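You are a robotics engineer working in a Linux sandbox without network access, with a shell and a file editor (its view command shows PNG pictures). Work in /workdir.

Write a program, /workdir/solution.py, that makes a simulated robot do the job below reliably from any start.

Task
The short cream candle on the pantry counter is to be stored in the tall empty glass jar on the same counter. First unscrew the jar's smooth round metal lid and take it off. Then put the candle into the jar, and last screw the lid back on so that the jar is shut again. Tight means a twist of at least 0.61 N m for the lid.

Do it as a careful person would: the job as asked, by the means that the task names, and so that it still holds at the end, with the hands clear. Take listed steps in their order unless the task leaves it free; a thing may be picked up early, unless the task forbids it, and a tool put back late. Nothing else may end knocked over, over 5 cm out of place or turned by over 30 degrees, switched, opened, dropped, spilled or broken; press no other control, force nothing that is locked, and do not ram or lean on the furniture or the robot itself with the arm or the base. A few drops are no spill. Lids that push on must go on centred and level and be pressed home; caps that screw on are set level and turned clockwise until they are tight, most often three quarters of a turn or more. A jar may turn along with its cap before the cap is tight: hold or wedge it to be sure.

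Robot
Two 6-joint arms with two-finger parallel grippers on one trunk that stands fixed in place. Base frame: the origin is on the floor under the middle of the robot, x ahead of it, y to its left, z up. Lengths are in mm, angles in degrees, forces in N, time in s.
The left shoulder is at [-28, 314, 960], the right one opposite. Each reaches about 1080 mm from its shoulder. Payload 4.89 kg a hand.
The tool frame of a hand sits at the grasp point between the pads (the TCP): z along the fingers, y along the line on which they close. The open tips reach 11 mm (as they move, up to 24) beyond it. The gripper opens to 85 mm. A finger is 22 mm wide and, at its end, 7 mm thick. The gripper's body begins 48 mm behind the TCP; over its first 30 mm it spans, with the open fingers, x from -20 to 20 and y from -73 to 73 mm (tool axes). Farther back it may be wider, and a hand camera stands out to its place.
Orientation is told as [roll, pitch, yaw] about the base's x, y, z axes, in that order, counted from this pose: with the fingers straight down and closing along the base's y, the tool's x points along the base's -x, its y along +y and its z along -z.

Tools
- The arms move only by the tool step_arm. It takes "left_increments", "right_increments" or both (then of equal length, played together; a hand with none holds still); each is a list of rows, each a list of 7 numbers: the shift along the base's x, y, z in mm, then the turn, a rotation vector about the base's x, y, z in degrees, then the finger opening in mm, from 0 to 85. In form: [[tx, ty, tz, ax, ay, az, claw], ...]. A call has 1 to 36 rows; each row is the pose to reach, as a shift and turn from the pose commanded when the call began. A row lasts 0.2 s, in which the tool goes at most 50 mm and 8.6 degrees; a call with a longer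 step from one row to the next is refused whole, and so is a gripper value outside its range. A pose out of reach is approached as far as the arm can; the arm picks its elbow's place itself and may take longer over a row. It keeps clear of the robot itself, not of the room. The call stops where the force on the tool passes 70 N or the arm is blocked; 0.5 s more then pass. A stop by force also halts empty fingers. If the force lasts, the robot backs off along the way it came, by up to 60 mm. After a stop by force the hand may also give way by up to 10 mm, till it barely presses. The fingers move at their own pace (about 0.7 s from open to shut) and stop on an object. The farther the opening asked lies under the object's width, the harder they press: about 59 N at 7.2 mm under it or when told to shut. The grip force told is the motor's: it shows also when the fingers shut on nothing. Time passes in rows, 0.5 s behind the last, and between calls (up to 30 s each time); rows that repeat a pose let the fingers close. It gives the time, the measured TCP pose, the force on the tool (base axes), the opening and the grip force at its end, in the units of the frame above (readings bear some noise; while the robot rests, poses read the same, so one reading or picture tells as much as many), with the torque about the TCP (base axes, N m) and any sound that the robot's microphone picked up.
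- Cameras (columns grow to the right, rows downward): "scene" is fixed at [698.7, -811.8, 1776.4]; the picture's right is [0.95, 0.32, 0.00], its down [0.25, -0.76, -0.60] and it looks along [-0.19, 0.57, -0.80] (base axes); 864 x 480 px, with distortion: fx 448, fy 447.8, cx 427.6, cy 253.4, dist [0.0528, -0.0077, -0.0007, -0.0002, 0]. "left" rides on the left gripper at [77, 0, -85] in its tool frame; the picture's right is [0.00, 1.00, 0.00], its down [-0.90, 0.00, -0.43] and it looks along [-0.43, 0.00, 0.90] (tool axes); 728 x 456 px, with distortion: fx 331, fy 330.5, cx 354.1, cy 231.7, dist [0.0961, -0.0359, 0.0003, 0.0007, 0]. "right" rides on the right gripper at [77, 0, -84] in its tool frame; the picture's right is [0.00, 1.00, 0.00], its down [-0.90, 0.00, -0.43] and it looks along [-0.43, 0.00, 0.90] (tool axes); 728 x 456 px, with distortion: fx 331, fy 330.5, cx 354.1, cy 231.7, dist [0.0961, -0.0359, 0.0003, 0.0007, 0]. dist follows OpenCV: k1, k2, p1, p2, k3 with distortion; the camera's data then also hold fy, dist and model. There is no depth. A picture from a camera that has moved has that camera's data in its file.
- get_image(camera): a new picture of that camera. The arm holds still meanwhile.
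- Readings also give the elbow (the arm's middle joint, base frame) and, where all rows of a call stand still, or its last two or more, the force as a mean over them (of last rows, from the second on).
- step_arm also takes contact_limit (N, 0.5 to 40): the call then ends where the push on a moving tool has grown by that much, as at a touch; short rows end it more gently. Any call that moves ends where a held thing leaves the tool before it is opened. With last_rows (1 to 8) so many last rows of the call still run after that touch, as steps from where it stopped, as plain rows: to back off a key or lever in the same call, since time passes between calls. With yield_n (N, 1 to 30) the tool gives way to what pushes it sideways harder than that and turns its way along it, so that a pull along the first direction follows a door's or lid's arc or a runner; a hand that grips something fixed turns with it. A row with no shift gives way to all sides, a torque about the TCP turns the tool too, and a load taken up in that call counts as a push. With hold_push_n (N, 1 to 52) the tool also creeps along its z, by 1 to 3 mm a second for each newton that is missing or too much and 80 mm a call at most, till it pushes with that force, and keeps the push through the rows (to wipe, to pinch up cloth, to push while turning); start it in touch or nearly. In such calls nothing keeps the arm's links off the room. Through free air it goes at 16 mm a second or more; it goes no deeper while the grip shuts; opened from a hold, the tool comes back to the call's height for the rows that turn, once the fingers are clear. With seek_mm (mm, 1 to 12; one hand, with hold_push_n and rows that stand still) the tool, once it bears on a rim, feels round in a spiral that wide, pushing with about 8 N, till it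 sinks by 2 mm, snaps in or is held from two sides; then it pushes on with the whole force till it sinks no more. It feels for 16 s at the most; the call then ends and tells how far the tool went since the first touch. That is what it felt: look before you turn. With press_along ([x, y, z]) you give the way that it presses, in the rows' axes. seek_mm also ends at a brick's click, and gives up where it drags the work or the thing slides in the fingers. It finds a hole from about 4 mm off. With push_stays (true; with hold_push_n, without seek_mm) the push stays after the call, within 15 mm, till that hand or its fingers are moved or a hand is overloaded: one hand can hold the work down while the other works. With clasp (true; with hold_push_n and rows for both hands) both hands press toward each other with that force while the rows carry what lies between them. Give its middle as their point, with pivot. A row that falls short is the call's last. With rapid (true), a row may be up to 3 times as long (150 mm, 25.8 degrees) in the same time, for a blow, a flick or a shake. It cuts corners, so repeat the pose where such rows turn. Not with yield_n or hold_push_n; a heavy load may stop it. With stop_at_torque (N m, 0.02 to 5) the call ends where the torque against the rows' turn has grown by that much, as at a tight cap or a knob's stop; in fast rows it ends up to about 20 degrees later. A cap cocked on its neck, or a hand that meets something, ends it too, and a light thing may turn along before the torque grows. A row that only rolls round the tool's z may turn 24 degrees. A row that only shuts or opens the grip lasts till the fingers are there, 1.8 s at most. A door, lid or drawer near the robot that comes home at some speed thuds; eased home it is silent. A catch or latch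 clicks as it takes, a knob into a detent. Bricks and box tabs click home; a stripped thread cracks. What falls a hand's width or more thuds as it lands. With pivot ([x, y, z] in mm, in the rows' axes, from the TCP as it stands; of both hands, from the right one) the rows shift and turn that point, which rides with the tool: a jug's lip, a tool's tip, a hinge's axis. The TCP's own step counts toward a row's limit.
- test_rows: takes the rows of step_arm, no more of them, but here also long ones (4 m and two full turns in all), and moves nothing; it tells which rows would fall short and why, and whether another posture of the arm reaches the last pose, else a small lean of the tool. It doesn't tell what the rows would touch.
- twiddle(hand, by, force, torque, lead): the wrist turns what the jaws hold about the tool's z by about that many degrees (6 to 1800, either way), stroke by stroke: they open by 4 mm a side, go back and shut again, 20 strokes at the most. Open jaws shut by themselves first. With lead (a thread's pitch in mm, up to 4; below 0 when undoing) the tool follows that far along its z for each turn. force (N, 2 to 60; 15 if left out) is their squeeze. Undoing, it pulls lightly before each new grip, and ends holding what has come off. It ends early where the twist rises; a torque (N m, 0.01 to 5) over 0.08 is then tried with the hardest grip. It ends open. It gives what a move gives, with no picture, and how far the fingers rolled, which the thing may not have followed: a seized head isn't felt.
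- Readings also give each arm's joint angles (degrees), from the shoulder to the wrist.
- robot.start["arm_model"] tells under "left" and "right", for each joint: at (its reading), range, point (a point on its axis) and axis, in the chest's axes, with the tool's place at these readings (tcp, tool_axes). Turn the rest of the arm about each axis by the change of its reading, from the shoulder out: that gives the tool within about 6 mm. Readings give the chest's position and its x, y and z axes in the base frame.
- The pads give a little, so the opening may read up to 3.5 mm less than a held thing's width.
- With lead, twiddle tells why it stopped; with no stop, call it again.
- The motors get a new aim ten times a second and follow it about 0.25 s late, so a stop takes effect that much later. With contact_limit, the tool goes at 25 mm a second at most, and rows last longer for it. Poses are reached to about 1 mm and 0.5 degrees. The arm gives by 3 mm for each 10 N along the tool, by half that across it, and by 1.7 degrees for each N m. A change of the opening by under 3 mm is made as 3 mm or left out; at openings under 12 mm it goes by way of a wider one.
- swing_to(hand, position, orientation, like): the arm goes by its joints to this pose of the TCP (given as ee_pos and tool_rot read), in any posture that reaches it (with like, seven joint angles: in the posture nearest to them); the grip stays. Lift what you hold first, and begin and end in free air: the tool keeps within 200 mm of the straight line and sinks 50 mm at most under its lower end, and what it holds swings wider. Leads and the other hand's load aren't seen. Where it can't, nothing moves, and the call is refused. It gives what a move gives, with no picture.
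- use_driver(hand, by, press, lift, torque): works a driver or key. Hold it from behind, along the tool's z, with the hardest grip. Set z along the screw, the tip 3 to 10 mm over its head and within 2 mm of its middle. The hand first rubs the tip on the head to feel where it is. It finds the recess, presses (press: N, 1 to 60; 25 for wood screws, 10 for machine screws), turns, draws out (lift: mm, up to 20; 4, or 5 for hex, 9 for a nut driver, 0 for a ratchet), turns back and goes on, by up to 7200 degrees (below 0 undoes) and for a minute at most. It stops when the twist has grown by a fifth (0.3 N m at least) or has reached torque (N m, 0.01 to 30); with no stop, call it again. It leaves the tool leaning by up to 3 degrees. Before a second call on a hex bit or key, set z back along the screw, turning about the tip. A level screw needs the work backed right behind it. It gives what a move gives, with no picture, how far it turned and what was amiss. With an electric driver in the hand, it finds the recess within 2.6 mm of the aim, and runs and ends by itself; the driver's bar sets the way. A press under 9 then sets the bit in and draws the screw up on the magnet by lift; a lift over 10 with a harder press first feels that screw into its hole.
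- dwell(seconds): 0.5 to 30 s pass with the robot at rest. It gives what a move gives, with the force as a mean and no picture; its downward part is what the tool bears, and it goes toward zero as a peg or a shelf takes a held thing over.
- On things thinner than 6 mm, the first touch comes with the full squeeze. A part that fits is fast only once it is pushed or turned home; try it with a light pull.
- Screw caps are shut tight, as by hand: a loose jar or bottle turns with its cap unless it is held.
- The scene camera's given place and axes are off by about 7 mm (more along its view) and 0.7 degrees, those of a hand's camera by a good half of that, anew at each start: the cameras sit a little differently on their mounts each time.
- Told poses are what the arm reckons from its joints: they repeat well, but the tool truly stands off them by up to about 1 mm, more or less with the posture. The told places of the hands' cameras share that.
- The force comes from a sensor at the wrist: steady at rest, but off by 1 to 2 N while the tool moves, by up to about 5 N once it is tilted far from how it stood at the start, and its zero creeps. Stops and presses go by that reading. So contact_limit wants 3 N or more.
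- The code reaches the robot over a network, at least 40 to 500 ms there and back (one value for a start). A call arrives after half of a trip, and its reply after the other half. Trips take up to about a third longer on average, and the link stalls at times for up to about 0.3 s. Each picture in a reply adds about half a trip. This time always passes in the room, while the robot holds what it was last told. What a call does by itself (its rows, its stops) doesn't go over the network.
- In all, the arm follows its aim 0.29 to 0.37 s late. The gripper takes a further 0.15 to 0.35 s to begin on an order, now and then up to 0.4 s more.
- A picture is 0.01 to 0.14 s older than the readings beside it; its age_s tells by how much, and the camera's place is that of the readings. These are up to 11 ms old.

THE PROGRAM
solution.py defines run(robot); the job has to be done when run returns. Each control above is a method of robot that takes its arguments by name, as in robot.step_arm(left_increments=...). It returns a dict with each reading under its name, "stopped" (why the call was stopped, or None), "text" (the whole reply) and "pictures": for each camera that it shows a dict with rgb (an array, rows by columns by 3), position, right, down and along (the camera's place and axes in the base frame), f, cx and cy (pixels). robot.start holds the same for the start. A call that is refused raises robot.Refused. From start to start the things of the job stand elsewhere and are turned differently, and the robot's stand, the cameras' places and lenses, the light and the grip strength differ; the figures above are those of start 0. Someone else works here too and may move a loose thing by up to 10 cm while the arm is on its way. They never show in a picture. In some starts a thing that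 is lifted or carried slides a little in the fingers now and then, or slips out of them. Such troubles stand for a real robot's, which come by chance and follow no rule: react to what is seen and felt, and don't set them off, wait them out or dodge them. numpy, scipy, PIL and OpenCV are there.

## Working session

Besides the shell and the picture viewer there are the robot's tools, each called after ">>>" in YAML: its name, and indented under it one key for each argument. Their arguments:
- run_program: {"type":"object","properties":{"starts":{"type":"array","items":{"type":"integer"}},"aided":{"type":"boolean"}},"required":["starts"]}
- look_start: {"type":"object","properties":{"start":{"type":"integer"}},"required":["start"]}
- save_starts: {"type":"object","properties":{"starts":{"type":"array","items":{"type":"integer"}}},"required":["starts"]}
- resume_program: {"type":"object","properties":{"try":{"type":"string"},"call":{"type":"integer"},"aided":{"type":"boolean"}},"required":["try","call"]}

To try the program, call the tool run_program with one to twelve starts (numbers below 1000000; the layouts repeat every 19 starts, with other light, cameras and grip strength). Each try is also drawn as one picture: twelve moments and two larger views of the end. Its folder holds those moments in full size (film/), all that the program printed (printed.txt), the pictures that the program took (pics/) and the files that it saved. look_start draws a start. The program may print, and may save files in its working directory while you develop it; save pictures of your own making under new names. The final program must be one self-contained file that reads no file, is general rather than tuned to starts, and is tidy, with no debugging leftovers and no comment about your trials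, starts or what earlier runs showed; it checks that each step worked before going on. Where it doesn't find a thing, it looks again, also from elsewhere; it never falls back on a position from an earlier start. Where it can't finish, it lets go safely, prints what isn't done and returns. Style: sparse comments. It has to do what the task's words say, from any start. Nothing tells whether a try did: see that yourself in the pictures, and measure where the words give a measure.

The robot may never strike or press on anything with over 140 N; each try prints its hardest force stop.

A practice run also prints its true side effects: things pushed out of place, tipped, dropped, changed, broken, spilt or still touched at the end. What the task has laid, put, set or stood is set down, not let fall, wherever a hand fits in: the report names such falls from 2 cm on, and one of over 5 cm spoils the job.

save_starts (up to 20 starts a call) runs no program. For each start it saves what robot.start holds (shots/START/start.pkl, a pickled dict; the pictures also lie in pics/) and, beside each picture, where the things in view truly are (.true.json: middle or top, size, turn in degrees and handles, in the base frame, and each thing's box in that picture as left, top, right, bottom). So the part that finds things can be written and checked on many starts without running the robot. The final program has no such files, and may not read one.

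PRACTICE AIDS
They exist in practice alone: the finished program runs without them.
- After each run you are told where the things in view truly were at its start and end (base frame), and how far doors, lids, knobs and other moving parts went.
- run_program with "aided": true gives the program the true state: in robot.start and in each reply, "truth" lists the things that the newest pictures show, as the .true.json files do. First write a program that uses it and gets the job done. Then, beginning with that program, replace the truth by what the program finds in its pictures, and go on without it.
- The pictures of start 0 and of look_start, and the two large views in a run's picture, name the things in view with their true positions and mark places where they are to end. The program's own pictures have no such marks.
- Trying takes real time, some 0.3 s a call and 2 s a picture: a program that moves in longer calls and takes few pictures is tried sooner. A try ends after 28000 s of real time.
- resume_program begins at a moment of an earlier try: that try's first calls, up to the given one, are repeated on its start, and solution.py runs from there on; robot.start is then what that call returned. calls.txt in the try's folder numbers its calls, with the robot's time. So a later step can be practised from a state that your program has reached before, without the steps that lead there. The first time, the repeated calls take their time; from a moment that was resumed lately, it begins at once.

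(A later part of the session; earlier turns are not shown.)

View /workdir/dev/m.jpg

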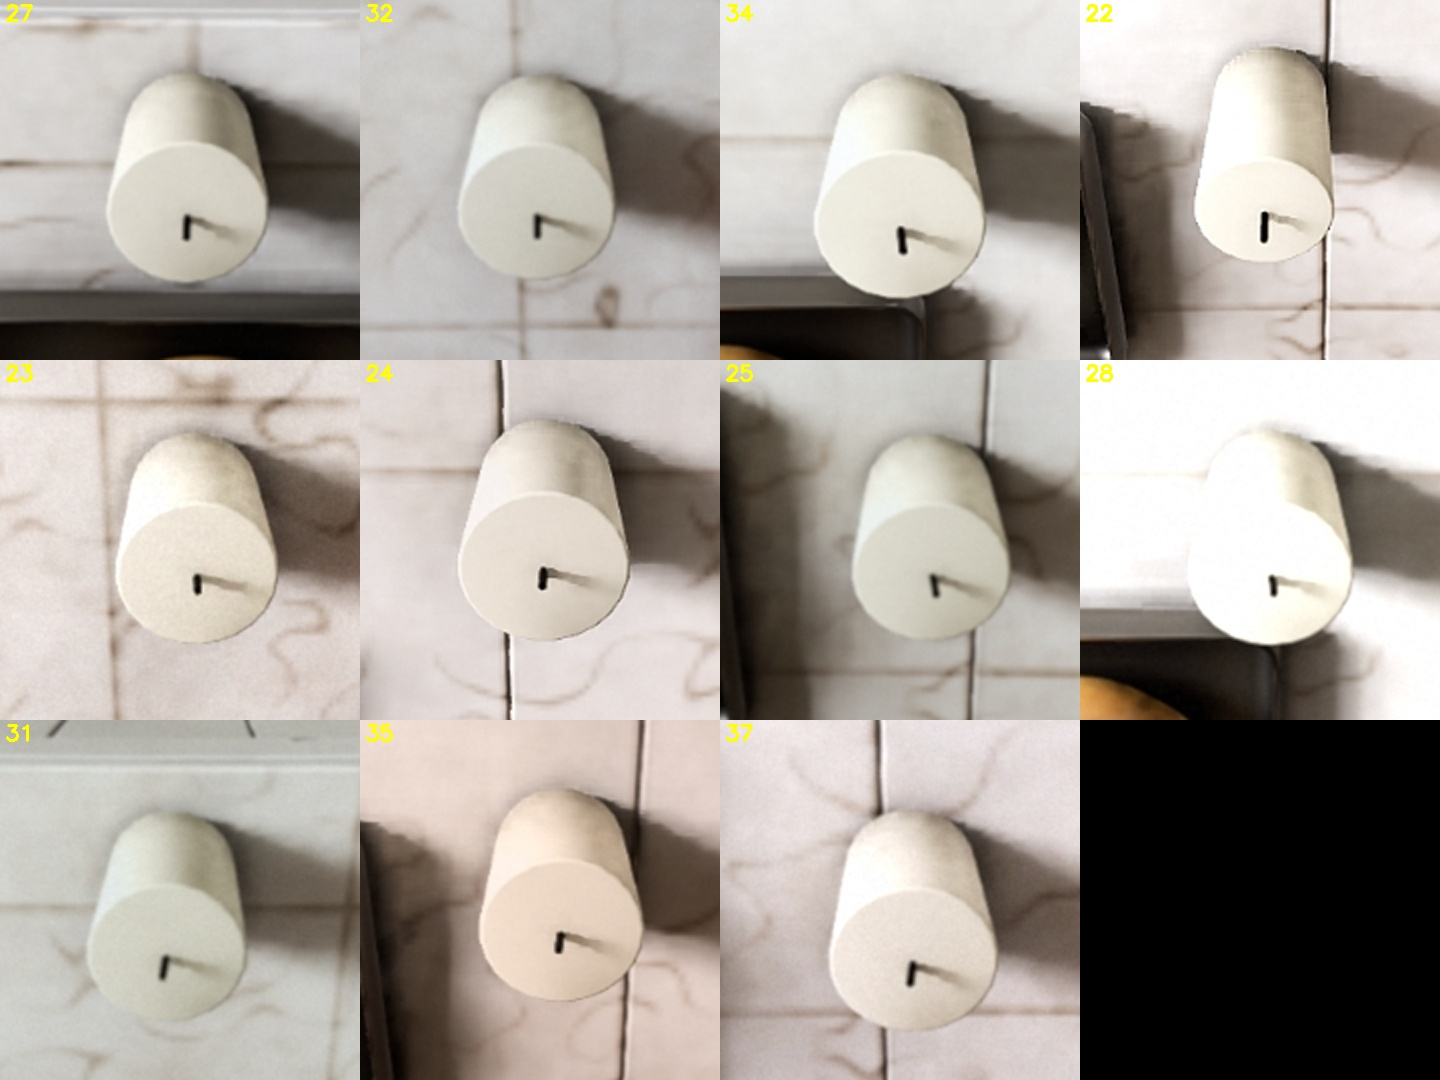

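```bash
cd /workdir/dev; cat > t4.py <<'E'
from bench import *
from kin import *
import cv2,time,sys
from scipy import ndimage
S=[s for s in allshots() if s['cam']=='right' and s['tag']!='start']
def plan(c,z,box,step):
    X,Y=np.meshgrid(np.arange(box[0],box[1],step),np.arange(box[2],box[3],step),indexing='ij')
    P=np.stack([X,Y,np.full_like(X,z)],-1)
    uv=proj(c,P).astype(np.float32)
    h,w=c['rgb'].shape[:2]
    ok=(uv[...,0]>1)&(uv[...,0]<w-2)&(uv[...,1]>1)&(uv[...,1]<h-2)
    d=(P-c['position']);ok&=d@np.array(c['along'])>0.55*np.linalg.norm(d,axis=-1)
    return cv2.remap(c['rgb'].astype(np.float32),uv[...,0],uv[...,1],cv2.INTER_LINEAR),ok,X,Y,uv
def band(a,b):
    n=int(b+1);rr=np.hypot(*np.mgrid[-n:n+1,-n:n+1]);k=((rr>=a)&(rr<=b)).astype(np.float32);return k/k.sum()
def ring(im,ok,r,eps):
    L=np.log(im+20)
    L=cv2.GaussianBlur(L,(0,0),0.8)
    gx=cv2.Sobel(L,cv2.CV_32F,0,1,ksize=3)/8;gy=cv2.Sobel(L,cv2.CV_32F,1,0,ksize=3)/8
    a=(gx*gx-gy*gy).sum(-1);b=(2*gx*gy).sum(-1);m=(gx*gx+gy*gy).sum(-1)+eps**2
    a=a/m*ok;b=b/m*ok
    n=int(r+3);u,v=np.mgrid[-n:n+1,-n:n+1].astype(np.float32)
    rr=np.hypot(u,v)+1e-6;k=np.exp(-(rr-r)**2/(2*.7**2));k/=k.sum()
    return cv2.filter2D(a,-1,k*(u*u-v*v)/rr**2)+cv2.filter2D(b,-1,k*2*u*v/rr**2)
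rows=[]
for s in S:
    c=s['pic'];T=s['truth']['candle']['centre']
    im,ok,X,Y,uv=plan(c,927,(570,960,-720,-60),1.)
    white=np.percentile(c['rgb'].reshape(-1,3),95,axis=0)
    sc=ring(im,ok,19,.01)
    L=np.log(im+20);g=L.mean(-1)
    k=band(8,15);mu=cv2.filter2D(g,-1,k);sd=np.sqrt(np.maximum(0,cv2.filter2D(g*g,-1,k)-mu*mu))
    wick=mu-cv2.erode(cv2.GaussianBlur(g,(0,0),.7),(band(0,4)>0).astype(np.uint8))
    yel=(L[...,0]*.3+L[...,1]*.7-L[...,2]);yi=cv2.filter2D(yel,-1,band(0,15))
    bright=mu-np.log(white+20).mean()
    yw=np.log(white+20)@[.3,.7,-1]
    red=cv2.filter2D(L[...,0]-L[...,1],-1,band(0,15))-np.log(white+20)@[1,-1,0]
    valid=cv2.erode(ok.astype(np.uint8),np.ones((31,31)))>0
    q=np.where(valid,sc,-1)
    pk=(q==ndimage.maximum_filter(q,15))&(q>.2)
    d=np.hypot(X-T[0],Y-T[1])
    t=np.unravel_index(np.where(d<9,q,-9).argmax(),q.shape)
    tuv=proj(c,[T[0],T[1],927])
    for i in [t]+[i for i in zip(*np.nonzero(pk&(d>=12)))]:
        rows.append((s['run'],s['tag'],i==t,q[i],sd[i],wick[i],yi[i]-yw,red[i],bright[i],d[i],X[i],Y[i],*uv[i],np.linalg.norm(np.array(c['position'])-[X[i],Y[i],927])))
pickle.dump(rows,open('cand.pkl','wb'))
f=lambda r:print(r[0][-2:],r[1],'ring %.2f sd %.3f wick %.2f yel %.3f red %.3f br %.2f d %.0f xy %.0f %.0f uv %.0f %.0f D %.0f'%r[3:])
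for r in rows:
    if r[2] and r[3]>-1 and r[1] in('s0','s1','c0','j2','j3','c1'): f(r)
print('FALSE')
for r in rows:
    if not r[2] and r[3]>.33 and r[4]<.1 and r[8]>-.5: f(r)
E
time python t4.py
```

```text
20 s0 ring 0.54 sd 0.060 wick 0.68 yel 0.082 red 0.024 br -0.16 d 8 xy 836 -291 uv 520 291 D 526
20 s1 ring 0.62 sd 0.037 wick 0.64 yel 0.061 red 0.024 br -0.08 d 6 xy 837 -289 uv 333 287 D 475
20 j2 ring 0.63 sd 0.050 wick 1.36 yel 0.050 red 0.011 br -0.02 d 2 xy 841 -287 uv 87 45 D 287
20 j3 ring 0.36 sd 0.082 wick 0.04 yel -0.014 red 0.005 br -1.48 d 6 xy 847 -291 uv 490 337 D 346
20 c0 ring 0.61 sd 0.051 wick 1.09 yel 0.061 red 0.019 br -0.06 d 2 xy 841 -287 uv 353 189 D 244
26 s0 ring 0.59 sd 0.050 wick 0.86 yel 0.087 red 0.031 br -0.21 d 2 xy 808 -266 uv 543 273 D 523
26 s1 ring 0.40 sd 0.743 wick 0.04 yel 0.060 red 0.020 br -0.62 d 5 xy 807 -269 uv 347 272 D 458
26 j2 ring 0.68 sd 0.061 wick 1.43 yel 0.058 red 0.019 br -0.07 d 4 xy 812 -268 uv 192 191 D 277
26 j3 ring 0.66 sd 0.046 wick 1.34 yel 0.062 red 0.016 br -0.08 d 2 xy 809 -263 uv 496 227 D 283
26 c0 ring 0.64 sd 0.060 wick 1.16 yel 0.062 red 0.019 br -0.09 d 4 xy 807 -268 uv 348 188 D 243
27 s0 ring 0.64 sd 0.032 wick 0.41 yel 0.050 red 0.010 br -0.03 d 2 xy 689 -551 uv 328 188 D 409
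27 s1 ring 0.50 sd 0.026 wick 0.41 yel 0.031 red 0.005 br 0.03 d 5 xy 688 -548 uv 108 187 D 499
27 c0 ring 0.67 sd 0.039 wick 0.79 yel 0.052 red 0.008 br -0.04 d 1 xy 689 -552 uv 355 189 D 244
27 c1 ring 0.64 sd 0.068 wick 1.07 yel 0.061 red 0.014 br -0.08 d 1 xy 689 -552 uv 355 257 D 152
30 s0 ring 0.61 sd 0.038 wick 0.60 yel 0.050 red 0.013 br -0.05 d 4 xy 692 -460 uv 402 190 D 412
30 s1 ring 0.59 sd 0.030 wick 0.60 yel 0.039 red 0.003 br 0.00 d 8 xy 692 -454 uv 192 191 D 452
30 j3 ring 0.46 sd 0.037 wick 0.83 yel 0.018 red 0.001 br -0.01 d 6 xy 696 -455 uv 263 332 D 328
30 c0 ring 0.61 sd 0.035 wick 0.91 yel 0.045 red 0.009 br -0.05 d 4 xy 693 -459 uv 355 188 D 244
32 s0 ring 0.65 sd 0.045 wick 0.44 yel 0.074 red 0.021 br -0.13 d 4 xy 725 -248 uv 575 216 D 499
32 s1 ring 0.63 sd 0.047 wick 0.32 yel 0.061 red 0.020 br -0.08 d 3 xy 725 -247 uv 363 216 D 421
32 c0 ring 0.64 sd 0.059 wick 0.36 yel 0.062 red 0.018 br -0.06 d 4 xy 724 -247 uv 350 187 D 244
32 c1 ring 0.53 sd 0.065 wick 1.09 yel 0.063 red 0.021 br -0.08 d 2 xy 728 -247 uv 348 261 D 154
34 s0 ring 0.77 sd 0.040 wick 0.59 yel 0.053 red 0.006 br -0.02 d 2 xy 648 -488 uv 380 154 D 398
34 s1 ring 0.74 sd 0.032 wick 0.58 yel 0.037 red 0.005 br -0.03 d 6 xy 648 -493 uv 146 153 D 461
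34 j3 ring 0.39 sd 0.064 wick 0.52 yel 0.007 red -0.015 br 0.08 d 5 xy 649 -492 uv 279 415 D 406
34 c0 ring 0.79 sd 0.044 wick 0.81 yel 0.042 red 0.004 br -0.03 d 2 xy 650 -489 uv 350 192 D 245
34 c1 ring 0.81 sd 0.053 wick 1.47 yel 0.047 red 0.006 br -0.06 d 2 xy 652 -488 uv 349 262 D 154
21 s0 ring 0.62 sd 0.043 wick 0.88 yel 0.065 red 0.013 br -0.11 d 4 xy 649 -401 uv 457 155 D 413
21 s1 ring 0.55 sd 0.035 wick 0.84 yel 0.050 red 0.011 br -0.06 d 5 xy 649 -399 uv 232 155 D 422
21 j3 ring 0.09 sd 0.089 wick 0.86 yel 0.008 red -0.008 br 0.08 d 5 xy 651 -409 uv 322 342 D 330
21 c0 ring 0.57 sd 0.040 wick 1.07 yel 0.052 red 0.010 br -0.07 d 4 xy 648 -402 uv 357 187 D 244
22 s0 ring 0.67 sd 0.039 wick 1.08 yel 0.058 red 0.017 br -0.07 d 4 xy 625 -411 uv 450 133 D 407
22 s1 ring 0.63 sd 0.030 wick 0.91 yel 0.047 red 0.010 br -0.04 d 4 xy 626 -410 uv 218 135 D 420
22 j3 ring 0.58 sd 0.050 wick 1.15 yel -0.007 red -0.020 br 0.04 d 3 xy 629 -409 uv 252 349 D 348
22 c0 ring 0.58 sd 0.038 wick 1.23 yel 0.048 red 0.014 br -0.04 d 4 xy 625 -412 uv 353 187 D 244
22 c1 ring 0.65 sd 0.224 wick 1.59 yel 0.049 red 0.011 br -0.07 d 4 xy 691 -421 uv 336 359 D 193
23 s0 ring 0.66 sd 0.041 wick 0.61 yel 0.075 red 0.019 br -0.10 d 1 xy 679 -224 uv 609 178 D 501
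23 s1 ring 0.72 sd 0.038 wick 0.43 yel 0.061 red 0.017 br -0.07 d 2 xy 678 -223 uv 384 179 D 405
23 j3 ring 0.50 sd 0.067 wick 0.72 yel 0.036 red 0.007 br 0.02 d 2 xy 680 -223 uv 336 402 D 389
23 c0 ring 0.67 sd 0.042 wick 0.65 yel 0.062 red 0.016 br -0.05 d 3 xy 678 -222 uv 356 189 D 245
23 c1 ring 0.67 sd 0.060 wick 1.09 yel 0.065 red 0.014 br -0.06 d 3 xy 678 -222 uv 359 257 D 152
24 s0 ring 0.75 sd 0.041 wick 0.82 yel 0.063 red 0.015 br -0.12 d 7 xy 648 -384 uv 471 154 D 419
24 s1 ring 0.69 sd 0.039 wick 0.78 yel 0.048 red 0.009 br -0.08 d 8 xy 646 -388 uv 241 152 D 416
24 c0 ring 0.69 sd 0.039 wick 1.11 yel 0.043 red 0.008 br -0.06 d 6 xy 648 -388 uv 352 184 D 243
24 c1 ring 0.71 sd 0.056 wick 1.40 yel 0.052 red 0.012 br -0.07 d 2 xy 652 -388 uv 351 256 D 152
25 s0 ring 0.61 sd 0.046 wick 0.25 yel 0.054 red 0.013 br -0.10 d 5 xy 731 -412 uv 438 219 D 435
25 s1 ring 0.69 sd 0.040 wick 0.32 yel 0.055 red 0.015 br -0.06 d 9 xy 730 -409 uv 234 220 D 447
25 c0 ring 0.65 sd 0.046 wick 0.67 yel 0.055 red 0.008 br -0.08 d 6 xy 731 -411 uv 360 188 D 243
25 c1 ring 0.51 sd 0.064 wick 0.92 yel 0.067 red 0.015 br -0.10 d 7 xy 732 -410 uv 365 256 D 153
28 s0 ring 0.73 sd 0.039 wick 0.39 yel 0.058 red 0.013 br -0.04 d 4 xy 652 -481 uv 386 159 D 399
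28 s1 ring 0.46 sd 0.006 wick 0.36 yel 0.008 red 0.001 br -0.00 d 4 xy 653 -480 uv 159 158 D 455
28 c0 ring 0.62 sd 0.022 wick 0.63 yel 0.018 red 0.003 br -0.01 d 3 xy 654 -481 uv 354 188 D 244
28 c1 ring 0.56 sd 0.029 wick 0.88 yel 0.017 red 0.004 br -0.01 d 2 xy 654 -482 uv 354 257 D 152
29 s0 ring 0.71 sd 0.044 wick 0.45 yel 0.075 red 0.024 br -0.14 d 6 xy 700 -250 uv 580 195 D 491
29 s1 ring 0.62 sd 0.040 wick 0.34 yel 0.062 red 0.014 br -0.09 d 4 xy 699 -253 uv 359 196 D 411
29 j2 ring 0.06 sd 0.409 wick -0.07 yel 0.078 red 0.032 br -0.29 d 9 xy 699 -247 uv 272 40 D 243
29 j3 ring 0.06 sd 0.100 wick 0.04 yel -0.002 red -0.012 br -0.53 d 8 xy 696 -251 uv 364 305 D 300
29 c0 ring 0.69 sd 0.046 wick 0.69 yel 0.060 red 0.016 br -0.07 d 4 xy 700 -252 uv 358 188 D 244
31 s0 ring 0.66 sd 0.034 wick 0.37 yel 0.060 red 0.013 br -0.11 d 7 xy 643 -362 uv 492 150 D 426
31 s1 ring 0.63 sd 0.035 wick 0.35 yel 0.059 red 0.015 br -0.04 d 6 xy 642 -361 uv 264 149 D 408
31 c0 ring 0.60 sd 0.034 wick 0.60 yel 0.051 red 0.009 br -0.06 d 6 xy 643 -360 uv 349 198 D 246
31 c1 ring 0.59 sd 0.054 wick 1.00 yel 0.056 red 0.015 br -0.08 d 5 xy 642 -360 uv 345 266 D 156
33 s0 ring 0.69 sd 0.063 wick 0.62 yel 0.088 red 0.029 br -0.16 d 4 xy 757 -235 uv 579 239 D 518
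33 s1 ring 0.65 sd 0.028 wick 0.39 yel 0.080 red 0.017 br -0.04 d 5 xy 758 -236 uv 371 239 D 435
33 j2 ring 0.62 sd 0.052 wick 1.07 yel 0.049 red 0.008 br -0.03 d 3 xy 760 -231 uv 171 79 D 263
33 j3 ring 0.64 sd 0.072 wick 0.71 yel 0.049 red 0.008 br -0.02 d 4 xy 754 -234 uv 442 306 D 311
33 c0 ring 0.66 sd 0.042 wick 0.86 yel 0.082 red 0.024 br -0.05 d 3 xy 758 -234 uv 349 192 D 245
35 s0 ring 0.70 sd 0.037 wick 0.43 yel 0.055 red 0.015 br -0.11 d 5 xy 706 -468 uv 395 202 D 416
35 s1 ring 0.75 sd 0.031 wick 0.55 yel 0.044 red 0.014 br -0.04 d 7 xy 707 -466 uv 184 203 D 463
35 c0 ring 0.71 sd 0.036 wick 0.83 yel 0.061 red 0.049 br -0.08 d 5 xy 706 -468 uv 358 189 D 244
35 c1 ring 0.66 sd 0.053 wick 1.16 yel 0.054 red 0.011 br -0.10 d 4 xy 706 -469 uv 359 256 D 152
36 s0 ring 0.61 sd 0.039 wick 0.33 yel 0.029 red 0.012 br -0.06 d 4 xy 757 -423 uv 428 238 D 444
36 s1 ring 0.70 sd 0.035 wick 0.34 yel 0.052 red 0.011 br -0.05 d 4 xy 758 -423 uv 228 239 D 463
36 j3 ring 0.31 sd 0.469 wick 0.63 yel 0.015 red -0.003 br -0.44 d 2 xy 757 -419 uv 404 329 D 321
36 c0 ring 0.74 sd 0.049 wick 0.76 yel 0.055 red 0.013 br -0.04 d 2 xy 758 -421 uv 351 189 D 244
37 s0 ring 0.70 sd 0.031 wick 0.49 yel 0.058 red 0.014 br -0.10 d 6 xy 757 -390 uv 454 237 D 452
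37 s1 ring 0.76 sd 0.036 wick 0.38 yel 0.059 red 0.033 br -0.06 d 8 xy 758 -395 uv 248 239 D 455
37 c0 ring 0.75 sd 0.042 wick 0.84 yel 0.061 red 0.017 br -0.08 d 4 xy 755 -390 uv 355 196 D 246
37 c1 ring 0.71 sd 0.064 wick 1.15 yel 0.066 red 0.019 br -0.11 d 6 xy 757 -390 uv 358 270 D 156
FALSE
20 s0 ring 0.43 sd 0.057 wick 0.01 yel 0.066 red 0.046 br -0.45 d 296 xy 614 -474 uv 395 125 D 393
20 s0 ring 0.44 sd 0.068 wick -0.02 yel 0.026 red 0.017 br -0.24 d 246 xy 650 -135 uv 703 154 D 552
20 s0 ring 0.45 sd 0.031 wick 0.10 yel 0.022 red 0.016 br -0.14 d 191 xy 654 -261 uv 582 159 D 474
20 s0 ring 0.36 sd 0.014 wick 0.02 yel -0.005 red -0.005 br 0.02 d 448 xy 661 -696 uv 202 166 D 437
20 s0 ring 0.33 sd 0.017 wick 0.00 yel -0.003 red -0.002 br -0.00 d 418 xy 661 -663 uv 231 166 D 425
20 s0 ring 0.39 sd 0.021 wick 0.01 yel 0.010 red 0.007 br -0.11 d 235 xy 661 -436 uv 425 167 D 408
20 s0 ring 0.33 sd 0.018 wick 0.01 yel 0.009 red 0.005 br -0.11 d 183 xy 661 -302 uv 543 166 D 455
20 s0 ring 0.41 sd 0.013 wick 0.00 yel 0.007 red 0.002 br -0.10 d 213 xy 662 -399 uv 457 168 D 417
20 s0 ring 0.34 sd 0.019 wick 0.03 yel 0.003 red 0.001 br -0.04 d 329 xy 665 -564 uv 316 171 D 403
20 s0 ring 0.33 sd 0.063 wick 0.10 yel 0.043 red 0.013 br -0.34 d 181 xy 681 -206 uv 625 182 D 512
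20 s0 ring 0.36 sd 0.043 wick 0.05 yel 0.013 red 0.011 br -0.11 d 150 xy 697 -321 uv 519 196 D 455
20 s0 ring 0.37 sd 0.037 wick -0.01 yel 0.001 red 0.003 br -0.04 d 402 xy 699 -662 uv 237 197 D 435
20 s0 ring 0.41 sd 0.039 wick 0.01 yel 0.044 red -0.005 br -0.42 d 183 xy 701 -172 uv 650 198 D 538
20 s0 ring 0.35 sd 0.051 wick -0.00 yel 0.050 red -0.005 br -0.46 d 205 xy 701 -139 uv 679 198 D 560
20 s0 ring 0.39 sd 0.042 wick 0.02 yel -0.000 red -0.000 br -0.10 d 281 xy 702 -530 uv 345 200 D 412
20 s0 ring 0.38 sd 0.019 wick 0.01 yel 0.001 red 0.000 br -0.02 d 433 xy 703 -697 uv 208 200 D 449
20 s0 ring 0.43 sd 0.079 wick 0.04 yel 0.048 red -0.003 br -0.40 d 224 xy 719 -101 uv 707 212 D 591
20 s0 ring 0.35 sd 0.045 wick 0.03 yel 0.047 red 0.001 br -0.45 d 188 xy 726 -140 uv 670 218 D 566
20 s0 ring 0.37 sd 0.091 wick -0.01 yel 0.591 red 0.250 br -0.41 d 281 xy 764 -557 uv 325 245 D 438
20 s0 ring 0.37 sd 0.032 wick 0.04 yel 0.019 red 0.014 br -0.15 d 167 xy 764 -434 uv 419 245 D 445
20 s0 ring 0.35 sd 0.028 wick -0.01 yel 0.012 red 0.005 br -0.11 d 121 xy 766 -380 uv 460 246 D 459
20 s0 ring 0.48 sd 0.045 wick 0.01 yel 0.339 red 0.160 br -0.23 d 384 xy 774 -665 uv 243 251 D 465
20 s0 ring 0.40 sd 0.072 wick -0.05 yel 0.339 red 0.183 br -0.27 d 386 xy 785 -669 uv 241 259 D 471
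20 s0 ring 0.40 sd 0.026 wick 0.03 yel 0.027 red 0.032 br -0.22 d 70 xy 792 -239 uv 568 264 D 530
20 s0 ring 0.41 sd 0.031 wick -0.01 yel 0.006 red 0.003 br -0.08 d 436 xy 793 -720 uv 203 264 D 493
20 s0 ring 0.40 sd 0.045 wick 0.03 yel 0.032 red 0.023 br -0.21 d 154 xy 793 -433 uv 418 264 D 459
20 s0 ring 0.42 sd 0.089 wick 0.08 yel 0.411 red 0.240 br -0.35 d 284 xy 794 -567 uv 319 264 D 454
20 s0 ring 0.35 sd 0.023 wick 0.00 yel 0.023 red 0.015 br -0.13 d 91 xy 795 -364 uv 470 265 D 477
20 s0 ring 0.37 sd 0.086 wick 0.07 yel 0.433 red 0.290 br -0.46 d 382 xy 809 -667 uv 245 274 D 482
20 s0 ring 0.43 sd 0.024 wick 0.03 yel 0.002 red 0.001 br -0.07 d 434 xy 818 -720 uv 206 280 D 505
20 s0 ring 0.37 sd 0.031 wick 0.01 yel 0.033 red 0.026 br -0.19 d 114 xy 828 -400 uv 440 286 D 484
20 s0 ring 0.35 sd 0.054 wick 0.14 yel 0.045 red 0.034 br -0.24 d 146 xy 832 -433 uv 416 288 D 479
20 s0 ring 0.49 sd 0.023 wick 0.01 yel 0.025 red 0.022 br -0.21 d 149 xy 850 -436 uv 413 299 D 489
20 s0 ring 0.45 sd 0.060 wick 0.02 yel 0.034 red 0.043 br -0.28 d 29 xy 860 -264 uv 536 306 D 551
20 s0 ring 0.35 sd 0.046 wick -0.01 yel 0.008 red 0.003 br -0.10 d 377 xy 863 -663 uv 253 306 D 511
20 s0 ring 0.35 sd 0.047 wick 0.01 yel 0.040 red 0.048 br -0.30 d 49 xy 872 -247 uv 547 313 D 565
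20 s0 ring 0.37 sd 0.022 wick 0.01 yel 0.009 red 0.003 br -0.08 d 379 xy 877 -664 uv 254 314 D 519
20 s0 ring 0.39 sd 0.050 wick 0.03 yel 0.044 red 0.055 br -0.35 d 69 xy 889 -235 uv 553 323 D 581
20 s0 ring 0.33 sd 0.097 wick 0.17 yel 0.042 red 0.024 br -0.30 d 396 xy 923 -675 uv 250 339 D 551
20 s0 ring 0.44 sd 0.025 wick 0.04 yel 0.023 red 0.014 br -0.17 d 347 xy 927 -624 uv 284 341 D 542
20 s0 ring 0.34 sd 0.073 wick 0.04 yel 0.039 red 0.021 br -0.28 d 360 xy 958 -628 uv 283 356 D 564
20 s0 ring 0.37 sd 0.092 wick 0.20 yel 0.047 red 0.030 br -0.34 d 321 xy 959 -586 uv 311 356 D 558
20 s0 ring 0.34 sd 0.074 wick 0.26 yel 0.045 red 0.030 br -0.36 d 312 xy 959 -577 uv 316 356 D 557
20 s0 ring 0.42 sd 0.049 wick -0.05 yel 0.040 red 0.010 br -0.17 d 281 xy 959 -543 uv 338 356 D 555
20 s1 ring 0.35 sd 0.044 wick 0.02 yel 0.028 red 0.028 br -0.25 d 246 xy 617 -190 uv 417 124 D 396
20 s1 ring 0.39 sd 0.036 wick 0.01 yel 0.026 red 0.023 br -0.20 d 225 xy 621 -249 uv 364 128 D 391
20 s1 ring 0.37 sd 0.044 wick 0.02 yel 0.029 red 0.024 br -0.20 d 221 xy 622 -284 uv 332 129 D 391
20 s1 ring 0.35 sd 0.026 wick 0.09 yel 0.016 red 0.018 br -0.08 d 197 xy 655 -229 uv 380 159 D 398
20 s1 ring 0.37 sd 0.084 wick 0.16 yel 0.028 red 0.027 br -0.19 d 262 xy 658 -101 uv 492 160 D 428
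20 s1 ring 0.34 sd 0.023 wick 0.01 yel -0.002 red 0.005 br 0.02 d 281 xy 661 -501 uv 143 162 D 466
20 s1 ring 0.39 sd 0.017 wick 0.02 yel 0.007 red 0.011 br -0.04 d 215 xy 661 -401 uv 233 163 D 423
20 s1 ring 0.34 sd 0.026 wick 0.01 yel 0.008 red 0.012 br -0.13 d 289 xy 661 -63 uv 525 162 D 444
20 s1 ring 0.38 sd 0.011 wick 0.00 yel 0.005 red 0.010 br -0.04 d 198 xy 662 -367 uv 262 164 D 413
20 s1 ring 0.34 sd 0.024 wick 0.00 yel 0.001 red 0.006 br -0.01 d 286 xy 698 -533 uv 124 192 D 493
20 s1 ring 0.33 sd 0.014 wick 0.01 yel 0.005 red 0.011 br -0.05 d 166 xy 698 -367 uv 266 193 D 423
20 s1 ring 0.49 sd 0.023 wick 0.00 yel -0.002 red 0.004 br 0.02 d 375 xy 699 -633 uv 35 192 D 555
20 s1 ring 0.43 sd 0.022 wick -0.00 yel -0.002 red 0.005 br -0.01 d 256 xy 699 -499 uv 154 193 D 475
20 s1 ring 0.35 sd 0.022 wick -0.00 yel 0.014 red 0.018 br -0.09 d 150 xy 702 -235 uv 374 197 D 411
20 s1 ring 0.35 sd 0.027 wick 0.02 yel 0.031 red 0.030 br -0.22 d 240 xy 703 -92 uv 492 197 D 444
20 s1 ring 0.41 sd 0.024 wick 0.04 yel 0.012 red 0.017 br -0.09 d 140 xy 764 -402 uv 245 241 D 458
20 s1 ring 0.49 sd 0.098 wick 0.00 yel 0.219 red 0.139 br -0.18 d 375 xy 784 -657 uv 43 255 D 597
20 s1 ring 0.38 sd 0.034 wick 0.03 yel 0.023 red 0.023 br -0.14 d 124 xy 793 -401 uv 249 260 D 472
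20 s1 ring 0.33 sd 0.026 wick 0.02 yel 0.019 red 0.019 br -0.08 d 59 xy 793 -319 uv 310 260 D 454
20 s1 ring 0.34 sd 0.021 wick 0.04 yel 0.019 red 0.029 br -0.14 d 96 xy 793 -205 uv 395 260 D 453
20 s1 ring 0.38 sd 0.053 wick 0.02 yel 0.028 red 0.044 br -0.20 d 109 xy 795 -189 uv 406 262 D 456
20 s1 ring 0.36 sd 0.022 wick 0.01 yel 0.018 red 0.019 br -0.07 d 64 xy 796 -331 uv 301 262 D 457
20 s1 ring 0.38 sd 0.023 wick 0.02 yel 0.021 red 0.025 br -0.11 d 77 xy 830 -363 uv 280 283 D 481
20 s1 ring 0.33 sd 0.052 wick 0.00 yel 0.023 red 0.025 br -0.17 d 129 xy 834 -416 uv 242 286 D 498
20 s1 ring 0.39 sd 0.022 wick 0.00 yel 0.017 red 0.019 br -0.12 d 119 xy 849 -406 uv 250 295 D 503
20 s1 ring 0.46 sd 0.099 wick 0.28 yel 0.054 red 0.053 br -0.26 d 80 xy 864 -364 uv 281 303 D 501
20 s1 ring 0.39 sd 0.032 wick 0.05 yel 0.022 red 0.030 br -0.16 d 56 xy 866 -236 uv 370 304 D 492
20 s1 ring 0.36 sd 0.060 wick -0.01 yel 0.022 red 0.035 br -0.22 d 32 xy 870 -270 uv 347 306 D 494
20 s1 ring 0.36 sd 0.014 wick 0.01 yel 0.006 red 0.008 br -0.02 d 254 xy 879 -538 uv 159 313 D 572
20 s1 ring 0.35 sd 0.042 wick -0.00 yel 0.031 red 0.040 br -0.22 d 95 xy 890 -204 uv 392 317 D 509
< truncated lines 155-2523 >
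...0 yel 0.015 red 0.022 br -0.13 d 205 xy 701 -222 uv 442 194 D 282
36 j1 ring 0.39 sd 0.041 wick 0.01 yel 0.013 red 0.014 br -0.08 d 41 xy 730 -448 uv 168 227 D 322
36 j1 ring 0.40 sd 0.040 wick 0.02 yel 0.018 red 0.024 br -0.16 d 40 xy 785 -449 uv 182 282 D 346
36 j1 ring 0.38 sd 0.018 wick 0.00 yel 0.005 red 0.015 br -0.08 d 50 xy 787 -377 uv 263 283 D 322
36 j1 ring 0.41 sd 0.068 wick 0.02 yel 0.017 red 0.028 br -0.14 d 167 xy 838 -272 uv 376 326 D 343
36 j2 ring 0.34 sd 0.011 wick 0.01 yel -0.004 red -0.005 br 0.01 d 136 xy 637 -360 uv 415 79 D 240
36 j2 ring 0.35 sd 0.027 wick 0.05 yel 0.003 red 0.003 br -0.05 d 289 xy 637 -157 uv 436 324 D 321
36 j2 ring 0.33 sd 0.027 wick 0.06 yel 0.009 red 0.007 br -0.11 d 357 xy 637 -84 uv 442 382 D 374
36 j2 ring 0.35 sd 0.042 wick -0.04 yel 0.001 red 0.005 br -0.01 d 103 xy 677 -357 uv 354 96 D 237
36 j2 ring 0.37 sd 0.060 wick 0.07 yel 0.017 red 0.017 br -0.09 d 59 xy 724 -372 uv 278 84 D 242
36 j2 ring 0.37 sd 0.062 wick 0.04 yel 0.011 red 0.014 br -0.24 d 294 xy 724 -127 uv 347 360 D 344
36 j2 ring 0.35 sd 0.033 wick 0.01 yel 0.004 red 0.005 br -0.04 d 86 xy 737 -336 uv 275 144 D 248
36 j2 ring 0.33 sd 0.025 wick -0.00 yel 0.011 red 0.025 br -0.12 d 150 xy 795 -273 uv 225 237 D 284
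36 j2 ring 0.34 sd 0.021 wick 0.03 yel 0.006 red 0.015 br -0.09 d 142 xy 826 -294 uv 176 219 D 292
36 j3 ring 0.42 sd 0.030 wick 0.07 yel 0.011 red 0.005 br -0.02 d 196 xy 633 -269 uv 280 140 D 247
36 j3 ring 0.39 sd 0.012 wick 0.03 yel 0.007 red 0.003 br -0.03 d 244 xy 635 -209 uv 289 40 D 241
36 j3 ring 0.37 sd 0.073 wick 0.02 yel -0.030 red -0.024 br -0.19 d 118 xy 653 -367 uv 296 264 D 281
36 j3 ring 0.35 sd 0.038 wick 0.10 yel 0.013 red -0.003 br -0.10 d 164 xy 689 -271 uv 358 157 D 243
36 j3 ring 0.45 sd 0.028 wick 0.01 yel 0.015 red 0.016 br -0.13 d 216 xy 711 -208 uv 410 63 D 240
36 j3 ring 0.36 sd 0.017 wick 0.01 yel 0.015 red 0.012 br -0.06 d 150 xy 744 -270 uv 434 168 D 252
36 j3 ring 0.34 sd 0.080 wick 0.05 yel 0.019 red 0.034 br -0.16 d 196 xy 756 -223 uv 472 101 D 250
36 j3 ring 0.35 sd 0.029 wick 0.05 yel 0.011 red 0.016 br -0.07 d 178 xy 761 -241 uv 470 130 D 253
36 j3 ring 0.41 sd 0.032 wick 0.02 yel 0.011 red 0.013 br -0.07 d 45 xy 793 -389 uv 452 308 D 314
36 j3 ring 0.42 sd 0.039 wick 0.03 yel 0.014 red 0.016 br -0.10 d 42 xy 800 -429 uv 447 344 D 340
36 j3 ring 0.33 sd 0.086 wick 0.04 yel 0.024 red 0.036 br -0.25 d 220 xy 864 -226 uv 630 131 D 302
36 c0 ring 0.36 sd 0.032 wick 0.01 yel -0.003 red -0.005 br -0.00 d 188 xy 673 -586 uv 68 49 D 286
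36 c0 ring 0.44 sd 0.028 wick 0.01 yel -0.004 red -0.006 br -0.01 d 159 xy 674 -553 uv 127 52 D 268
36 c0 ring 0.38 sd 0.021 wick -0.00 yel 0.011 red -0.004 br -0.16 d 132 xy 686 -309 uv 532 74 D 256
36 c0 ring 0.35 sd 0.054 wick 0.07 yel 0.025 red 0.020 br -0.10 d 53 xy 723 -380 uv 411 139 D 238
36 c0 ring 0.37 sd 0.024 wick 0.01 yel 0.012 red 0.009 br -0.06 d 78 xy 732 -346 uv 460 152 D 248
36 c0 ring 0.37 sd 0.043 wick 0.00 yel 0.015 red 0.009 br -0.08 d 53 xy 739 -468 uv 283 163 D 244
36 c0 ring 0.33 sd 0.034 wick 0.01 yel 0.019 red 0.017 br -0.10 d 111 xy 742 -309 uv 512 165 D 263
36 c0 ring 0.38 sd 0.042 wick 0.00 yel 0.020 red 0.014 br -0.10 d 46 xy 751 -464 uv 291 180 D 246
36 c0 ring 0.34 sd 0.029 wick 0.01 yel 0.013 red 0.018 br -0.08 d 143 xy 759 -276 uv 555 188 D 282
36 c0 ring 0.39 sd 0.039 wick 0.02 yel 0.019 red 0.014 br -0.12 d 44 xy 760 -463 uv 293 192 D 248
36 c0 ring 0.42 sd 0.053 wick 0.01 yel 0.018 red 0.029 br -0.13 d 153 xy 762 -266 uv 569 192 D 288
36 c0 ring 0.40 sd 0.044 wick 0.02 yel 0.016 red 0.017 br -0.13 d 36 xy 794 -426 uv 345 233 D 257
36 c0 ring 0.36 sd 0.051 wick 0.08 yel 0.022 red 0.021 br -0.16 d 60 xy 798 -464 uv 296 238 D 263
36 c0 ring 0.37 sd 0.014 wick 0.00 yel 0.008 red 0.011 br -0.08 d 55 xy 800 -383 uv 400 240 D 262
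36 c0 ring 0.43 sd 0.027 wick 0.03 yel 0.010 red 0.015 br -0.13 d 74 xy 815 -467 uv 294 257 D 271
36 c0 ring 0.33 sd 0.021 wick 0.02 yel 0.012 red 0.019 br -0.11 d 128 xy 819 -306 uv 496 261 D 292
36 c0 ring 0.35 sd 0.054 wick 0.03 yel 0.023 red 0.040 br -0.24 d 182 xy 854 -264 uv 541 298 D 327
36 c0 ring 0.35 sd 0.021 wick 0.02 yel 0.014 red 0.006 br -0.10 d 252 xy 882 -639 uv 96 327 D 377
37 s0 ring 0.39 sd 0.011 wick 0.01 yel 0.006 red 0.003 br -0.06 d 128 xy 623 -397 uv 464 130 D 411
37 s0 ring 0.36 sd 0.019 wick 0.02 yel 0.008 red 0.006 br -0.07 d 133 xy 624 -430 uv 434 132 D 402
37 s0 ring 0.34 sd 0.017 wick 0.02 yel 0.007 red 0.005 br -0.06 d 90 xy 661 -397 uv 459 164 D 418
37 s0 ring 0.37 sd 0.015 wick 0.00 yel 0.003 red 0.000 br -0.01 d 319 xy 662 -698 uv 200 165 D 439
37 s0 ring 0.39 sd 0.033 wick 0.01 yel 0.001 red -0.002 br -0.02 d 287 xy 663 -665 uv 230 166 D 426
37 s0 ring 0.39 sd 0.031 wick 0.01 yel 0.001 red -0.001 br -0.07 d 163 xy 665 -531 uv 344 168 D 401
37 s0 ring 0.34 sd 0.039 wick 0.00 yel 0.016 red 0.011 br -0.11 d 48 xy 711 -365 uv 479 204 D 443
37 s0 ring 0.36 sd 0.097 wick 0.03 yel 0.575 red 0.248 br -0.46 d 158 xy 722 -547 uv 332 213 D 420
37 s0 ring 0.36 sd 0.079 wick 0.00 yel 0.552 red 0.219 br -0.36 d 167 xy 726 -557 uv 324 216 D 422
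37 s0 ring 0.43 sd 0.047 wick 0.00 yel 0.305 red 0.140 br -0.21 d 275 xy 734 -666 uv 238 221 D 449
37 s0 ring 0.42 sd 0.054 wick 0.03 yel 0.037 red -0.000 br -0.02 d 13 xy 741 -401 uv 447 226 D 443
37 s0 ring 0.38 sd 0.071 wick -0.01 yel 0.425 red 0.255 br -0.47 d 146 xy 742 -538 uv 340 227 D 428
37 s0 ring 0.41 sd 0.065 wick -0.06 yel 0.290 red 0.160 br -0.25 d 279 xy 747 -671 uv 236 230 D 456
37 s0 ring 0.43 sd 0.078 wick 0.06 yel 0.363 red 0.203 br -0.30 d 175 xy 755 -567 uv 318 236 D 436
37 s0 ring 0.42 sd 0.094 wick 0.09 yel 0.376 red 0.262 br -0.48 d 146 xy 757 -538 uv 340 237 D 434
37 s0 ring 0.44 sd 0.033 wick 0.03 yel 0.035 red 0.026 br -0.24 d 39 xy 759 -430 uv 422 239 D 444
37 s0 ring 0.44 sd 0.048 wick 0.02 yel 0.025 red 0.024 br -0.22 d 93 xy 762 -300 uv 525 241 D 488
37 s0 ring 0.42 sd 0.078 wick 0.05 yel 0.400 red 0.255 br -0.41 d 279 xy 771 -670 uv 240 247 D 466
37 s0 ring 0.34 sd 0.025 wick 0.02 yel 0.024 red 0.023 br -0.17 d 44 xy 795 -394 uv 447 263 D 469
37 s0 ring 0.35 sd 0.031 wick -0.02 yel 0.027 red 0.034 br -0.21 d 166 xy 799 -233 uv 571 266 D 536
37 s0 ring 0.38 sd 0.021 wick 0.02 yel 0.020 red 0.019 br -0.20 d 79 xy 818 -433 uv 417 277 D 472
37 s0 ring 0.36 sd 0.030 wick -0.01 yel 0.006 red 0.001 br -0.09 d 287 xy 833 -667 uv 248 286 D 496
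37 s0 ring 0.41 sd 0.016 wick -0.00 yel 0.007 red 0.001 br -0.08 d 290 xy 844 -667 uv 249 293 D 502
37 s0 ring 0.35 sd 0.065 wick -0.00 yel 0.038 red 0.048 br -0.35 d 210 xy 859 -212 uv 575 303 D 576
37 s0 ring 0.41 sd 0.073 wick 0.00 yel 0.030 red 0.017 br -0.27 d 318 xy 896 -675 uv 248 322 D 535
37 s0 ring 0.41 sd 0.018 wick 0.02 yel 0.021 red 0.010 br -0.16 d 275 xy 898 -625 uv 283 322 D 524
37 s0 ring 0.41 sd 0.064 wick 0.00 yel 0.031 red 0.004 br -0.12 d 233 xy 929 -542 uv 339 338 D 534
37 s0 ring 0.38 sd 0.025 wick -0.00 yel 0.021 red -0.002 br -0.03 d 252 xy 949 -548 uv 336 348 D 548
37 s0 ring 0.37 sd 0.061 wick 0.05 yel 0.041 red 0.025 br -0.33 d 306 xy 954 -621 uv 288 351 D 561
37 s0 ring 0.38 sd 0.083 wick 0.06 yel 0.049 red 0.029 br -0.36 d 281 xy 959 -581 uv 315 353 D 558
37 s1 ring 0.39 sd 0.037 wick 0.07 yel 0.024 red 0.038 br -0.11 d 322 xy 619 -98 uv 499 127 D 424
37 s1 ring 0.41 sd 0.009 wick 0.01 yel 0.012 red 0.030 br -0.08 d 354 xy 625 -61 uv 532 131 D 440
37 s1 ring 0.35 sd 0.012 wick -0.00 yel 0.002 red 0.004 br -0.01 d 170 xy 662 -537 uv 109 165 D 487
37 s1 ring 0.40 sd 0.030 wick -0.00 yel 0.000 red 0.006 br -0.02 d 140 xy 666 -503 uv 141 169 D 470
37 s1 ring 0.35 sd 0.039 wick 0.05 yel 0.018 red 0.035 br -0.07 d 68 xy 712 -336 uv 291 206 D 423
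37 s1 ring 0.40 sd 0.055 wick 0.03 yel 0.028 red 0.039 br -0.14 d 35 xy 729 -419 uv 226 219 D 451
37 s1 ring 0.49 sd 0.090 wick -0.02 yel 0.220 red 0.144 br -0.20 d 273 xy 745 -665 uv 21 231 D 590
37 s1 ring 0.34 sd 0.022 wick 0.03 yel 0.023 red 0.047 br -0.12 d 190 xy 759 -202 uv 397 240 D 438
37 s1 ring 0.44 sd 0.047 wick 0.03 yel 0.028 red 0.048 br -0.17 d 121 xy 763 -272 uv 343 242 D 437
37 s1 ring 0.34 sd 0.094 wick 0.03 yel 0.051 red 0.067 br -0.22 d 157 xy 765 -236 uv 371 244 D 438
37 s1 ring 0.39 sd 0.028 wick 0.01 yel 0.029 red 0.048 br -0.15 d 51 xy 796 -368 uv 273 264 D 465
37 s1 ring 0.35 sd 0.015 wick 0.00 yel 0.028 red 0.055 br -0.15 d 189 xy 797 -209 uv 390 264 D 456
37 s1 ring 0.43 sd 0.017 wick 0.02 yel 0.023 red 0.044 br -0.16 d 70 xy 820 -405 uv 247 280 D 488
37 s1 ring 0.37 sd 0.022 wick 0.00 yel 0.010 red 0.024 br -0.03 d 267 xy 845 -642 uv 71 297 D 614
37 s1 ring 0.36 sd 0.056 wick 0.03 yel 0.040 red 0.069 br -0.31 d 240 xy 872 -185 uv 404 309 D 501
37 s1 ring 0.37 sd 0.065 wick 0.03 yel 0.035 red 0.043 br -0.21 d 297 xy 896 -651 uv 77 327 D 644
37 s1 ring 0.42 sd 0.014 wick 0.03 yel 0.024 red 0.034 br -0.11 d 255 xy 897 -601 uv 114 327 D 616
37 s2 ring 0.34 sd 0.022 wick 0.08 yel 0.006 red 0.005 br 0.02 d 234 xy 618 -199 uv 172 127 D 439
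37 s2 ring 0.36 sd 0.005 wick 0.00 yel -0.011 red -0.022 br 0.05 d 141 xy 620 -340 uv 37 127 D 519
37 s2 ring 0.36 sd 0.039 wick 0.09 yel 0.013 red 0.014 br -0.06 d 349 xy 620 -68 uv 293 130 D 397
37 s2 ring 0.33 sd 0.029 wick 0.03 yel -0.003 red 0.003 br 0.01 d 156 xy 661 -265 uv 122 165 D 480
37 s2 ring 0.37 sd 0.023 wick 0.01 yel 0.000 red -0.001 br 0.03 d 90 xy 663 -374 uv 21 166 D 548
37 s2 ring 0.33 sd 0.040 wick 0.01 yel 0.006 red 0.007 br -0.03 d 91 xy 712 -310 uv 96 207 D 518
37 s2 ring 0.35 sd 0.026 wick 0.00 yel 0.006 red 0.004 br -0.01 d 39 xy 714 -380 uv 35 208 D 564
37 s2 ring 0.42 sd 0.064 wick 0.03 yel 0.016 red 0.023 br -0.16 d 147 xy 763 -245 uv 163 244 D 500
37 s2 ring 0.39 sd 0.090 wick 0.02 yel 0.037 red 0.039 br -0.17 d 184 xy 765 -209 uv 193 246 D 484
37 s2 ring 0.38 sd 0.054 wick 0.13 yel 0.022 red 0.023 br -0.12 d 56 xy 777 -342 uv 87 254 D 560
37 s2 ring 0.49 sd 0.028 wick -0.00 yel 0.015 red 0.029 br -0.11 d 215 xy 797 -182 uv 218 267 D 488
37 s2 ring 0.44 sd 0.023 wick 0.02 yel 0.013 red 0.018 br -0.08 d 71 xy 798 -339 uv 95 268 D 566
37 s2 ring 0.34 sd 0.042 wick 0.10 yel 0.024 red 0.026 br -0.14 d 52 xy 801 -376 uv 66 271 D 590
37 s2 ring 0.44 sd 0.019 wick 0.01 yel 0.009 red 0.014 br -0.10 d 70 xy 820 -379 uv 69 283 D 600
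37 s2 ring 0.37 sd 0.015 wick 0.02 yel 0.011 red 0.019 br -0.09 d 199 xy 824 -207 uv 203 284 D 511
37 s2 ring 0.50 sd 0.092 wick 0.25 yel 0.039 red 0.046 br -0.24 d 98 xy 833 -338 uv 104 291 D 581
37 s2 ring 0.39 sd 0.057 wick 0.05 yel 0.017 red 0.027 br -0.15 d 206 xy 846 -209 uv 205 297 D 524
37 j0 ring 0.35 sd 0.027 wick 0.09 yel 0.004 red 0.003 br 0.04 d 249 xy 612 -185 uv 90 165 D 340
37 j0 ring 0.36 sd 0.015 wick -0.00 yel -0.005 red -0.005 br 0.05 d 209 xy 618 -231 uv 31 173 D 371
37 j0 ring 0.38 sd 0.021 wick 0.11 yel 0.009 red 0.008 br -0.04 d 356 xy 618 -62 uv 253 175 D 285
37 j0 ring 0.33 sd 0.015 wick 0.02 yel 0.007 red 0.006 br -0.01 d 296 xy 621 -126 uv 172 178 D 310
37 j0 ring 0.33 sd 0.040 wick 0.04 yel -0.000 red 0.004 br 0.02 d 176 xy 655 -245 uv 32 217 D 390
37 j0 ring 0.33 sd 0.013 wick 0.04 yel 0.008 red 0.008 br -0.04 d 339 xy 680 -61 uv 264 243 D 307
37 j0 ring 0.35 sd 0.059 wick 0.06 yel 0.016 red 0.018 br -0.11 d 334 xy 702 -62 uv 266 264 D 318
37 j0 ring 0.38 sd 0.023 wick 0.02 yel 0.010 red 0.016 br -0.04 d 228 xy 747 -164 uv 163 305 D 380
37 j0 ring 0.40 sd 0.062 wick 0.04 yel 0.015 red 0.020 br -0.14 d 162 xy 751 -230 uv 91 310 D 418
37 j0 ring 0.36 sd 0.025 wick 0.00 yel 0.015 red 0.022 br -0.10 d 201 xy 788 -194 uv 142 339 D 418
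37 j1 ring 0.34 sd 0.025 wick 0.09 yel 0.003 red 0.001 br 0.04 d 249 xy 615 -184 uv 72 138 D 331
37 j1 ring 0.33 sd 0.021 wick 0.08 yel 0.009 red 0.007 br -0.04 d 355 xy 622 -61 uv 247 150 D 275
37 j1 ring 0.34 sd 0.059 wick 0.07 yel 0.014 red 0.015 br -0.11 d 334 xy 704 -61 uv 261 245 D 302
37 j1 ring 0.44 sd 0.059 wick 0.03 yel 0.013 red 0.019 br -0.14 d 164 xy 754 -228 uv 78 295 D 402
37 j1 ring 0.35 sd 0.011 wick 0.01 yel 0.004 red 0.007 br -0.03 d 112 xy 790 -287 uv 25 328 D 458
37 j1 ring 0.35 sd 0.030 wick -0.00 yel 0.014 red 0.021 br -0.10 d 202 xy 790 -194 uv 129 326 D 401
37 j2 ring 0.37 sd 0.034 wick 0.15 yel 0.011 red 0.009 br -0.02 d 342 xy 627 -73 uv 358 41 D 239
37 j3 ring 0.37 sd 0.023 wick 0.02 yel -0.004 red -0.008 br 0.08 d 266 xy 630 -155 uv 305 357 D 345
37 j3 ring 0.33 sd 0.047 wick 0.02 yel 0.016 red 0.018 br -0.10 d 178 xy 761 -214 uv 424 416 D 410
37 j3 ring 0.35 sd 0.018 wick 0.01 yel 0.011 red 0.012 br -0.04 d 160 xy 805 -241 uv 458 439 D 445
37 c0 ring 0.44 sd 0.030 wick 0.00 yel -0.002 red -0.003 br -0.01 d 137 xy 675 -506 uv 166 70 D 259
37 c0 ring 0.42 sd 0.039 wick 0.07 yel 0.017 red 0.013 br -0.09 d 51 xy 720 -352 uv 411 148 D 240
37 c0 ring 0.37 sd 0.046 wick 0.00 yel 0.023 red 0.014 br -0.12 d 36 xy 734 -424 uv 307 168 D 242
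37 c0 ring 0.46 sd 0.054 wick 0.02 yel 0.024 red 0.025 br -0.20 d 102 xy 766 -291 uv 488 211 D 269
37 c0 ring 0.37 sd 0.021 wick 0.05 yel 0.023 red 0.022 br -0.14 d 51 xy 799 -375 uv 374 249 D 265
37 c0 ring 0.40 sd 0.049 wick 0.11 yel 0.036 red 0.033 br -0.23 d 55 xy 801 -415 uv 323 251 D 266
37 c0 ring 0.47 sd 0.025 wick 0.02 yel 0.019 red 0.022 br -0.18 d 74 xy 820 -418 uv 321 271 D 276
37 c0 ring 0.34 sd 0.028 wick -0.00 yel 0.007 red 0.006 br -0.09 d 144 xy 837 -508 uv 212 289 D 307
37 c0 ring 0.44 sd 0.084 wick 0.16 yel 0.046 red 0.031 br -0.30 d 302 xy 877 -667 uv 27 330 D 414
37 c0 ring 0.38 sd 0.086 wick 0.09 yel 0.033 red 0.022 br -0.27 d 290 xy 890 -646 uv 59 341 D 407
37 c0 ring 0.36 sd 0.021 wick 0.03 yel 0.020 red 0.012 br -0.15 d 251 xy 894 -598 uv 118 343 D 381
37 c0 ring 0.33 sd 0.075 wick -0.00 yel 0.033 red 0.018 br -0.25 d 269 xy 923 -599 uv 126 368 D 399
37 c1 ring 0.41 sd 0.039 wick 0.01 yel -0.004 red -0.005 br -0.00 d 123 xy 675 -489 uv 68 69 D 164
37 c1 ring 0.34 sd 0.013 wick 0.02 yel 0.005 red 0.004 br -0.03 d 74 xy 678 -380 uv 386 82 D 132
37 c1 ring 0.36 sd 0.072 wick -0.02 yel 0.018 red 0.013 br -0.12 d 49 xy 716 -358 uv 436 184 D 142
37 c1 ring 0.35 sd 0.017 wick 0.01 yel 0.022 red 0.021 br -0.14 d 129 xy 726 -265 uv 668 205 D 190
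37 c1 ring 0.37 sd 0.064 wick 0.03 yel 0.026 red 0.017 br -0.15 d 36 xy 730 -421 uv 286 217 D 146
37 c1 ring 0.34 sd 0.044 wick 0.03 yel 0.020 red 0.017 br -0.14 d 87 xy 738 -306 uv 554 232 D 169
37 c1 ring 0.35 sd 0.078 wick -0.03 yel 0.025 red 0.023 br -0.20 d 92 xy 750 -300 uv 561 257 D 177
37 c1 ring 0.34 sd 0.051 wick 0.02 yel 0.029 red 0.024 br -0.17 d 36 xy 784 -377 uv 384 316 D 172
37 c1 ring 0.45 sd 0.051 wick 0.07 yel 0.033 red 0.031 br -0.24 d 42 xy 787 -414 uv 310 321 D 175
37 c1 ring 0.39 sd 0.020 wick -0.01 yel 0.015 red 0.016 br -0.14 d 62 xy 791 -344 uv 449 327 D 182
37 c1 ring 0.42 sd 0.026 wick 0.02 yel 0.019 red 0.022 br -0.19 d 55 xy 801 -415 uv 309 342 D 184
37 c1 ring 0.34 sd 0.015 wick 0.04 yel 0.004 red 0.002 br -0.07 d 182 xy 828 -557 uv 43 387 D 262
37 c1 ring 0.41 sd 0.013 wick 0.02 yel 0.007 red 0.003 br -0.07 d 157 xy 828 -529 uv 97 386 D 245
real	0m16.995s
user	0m16.750s
sys	0m0.621s
```

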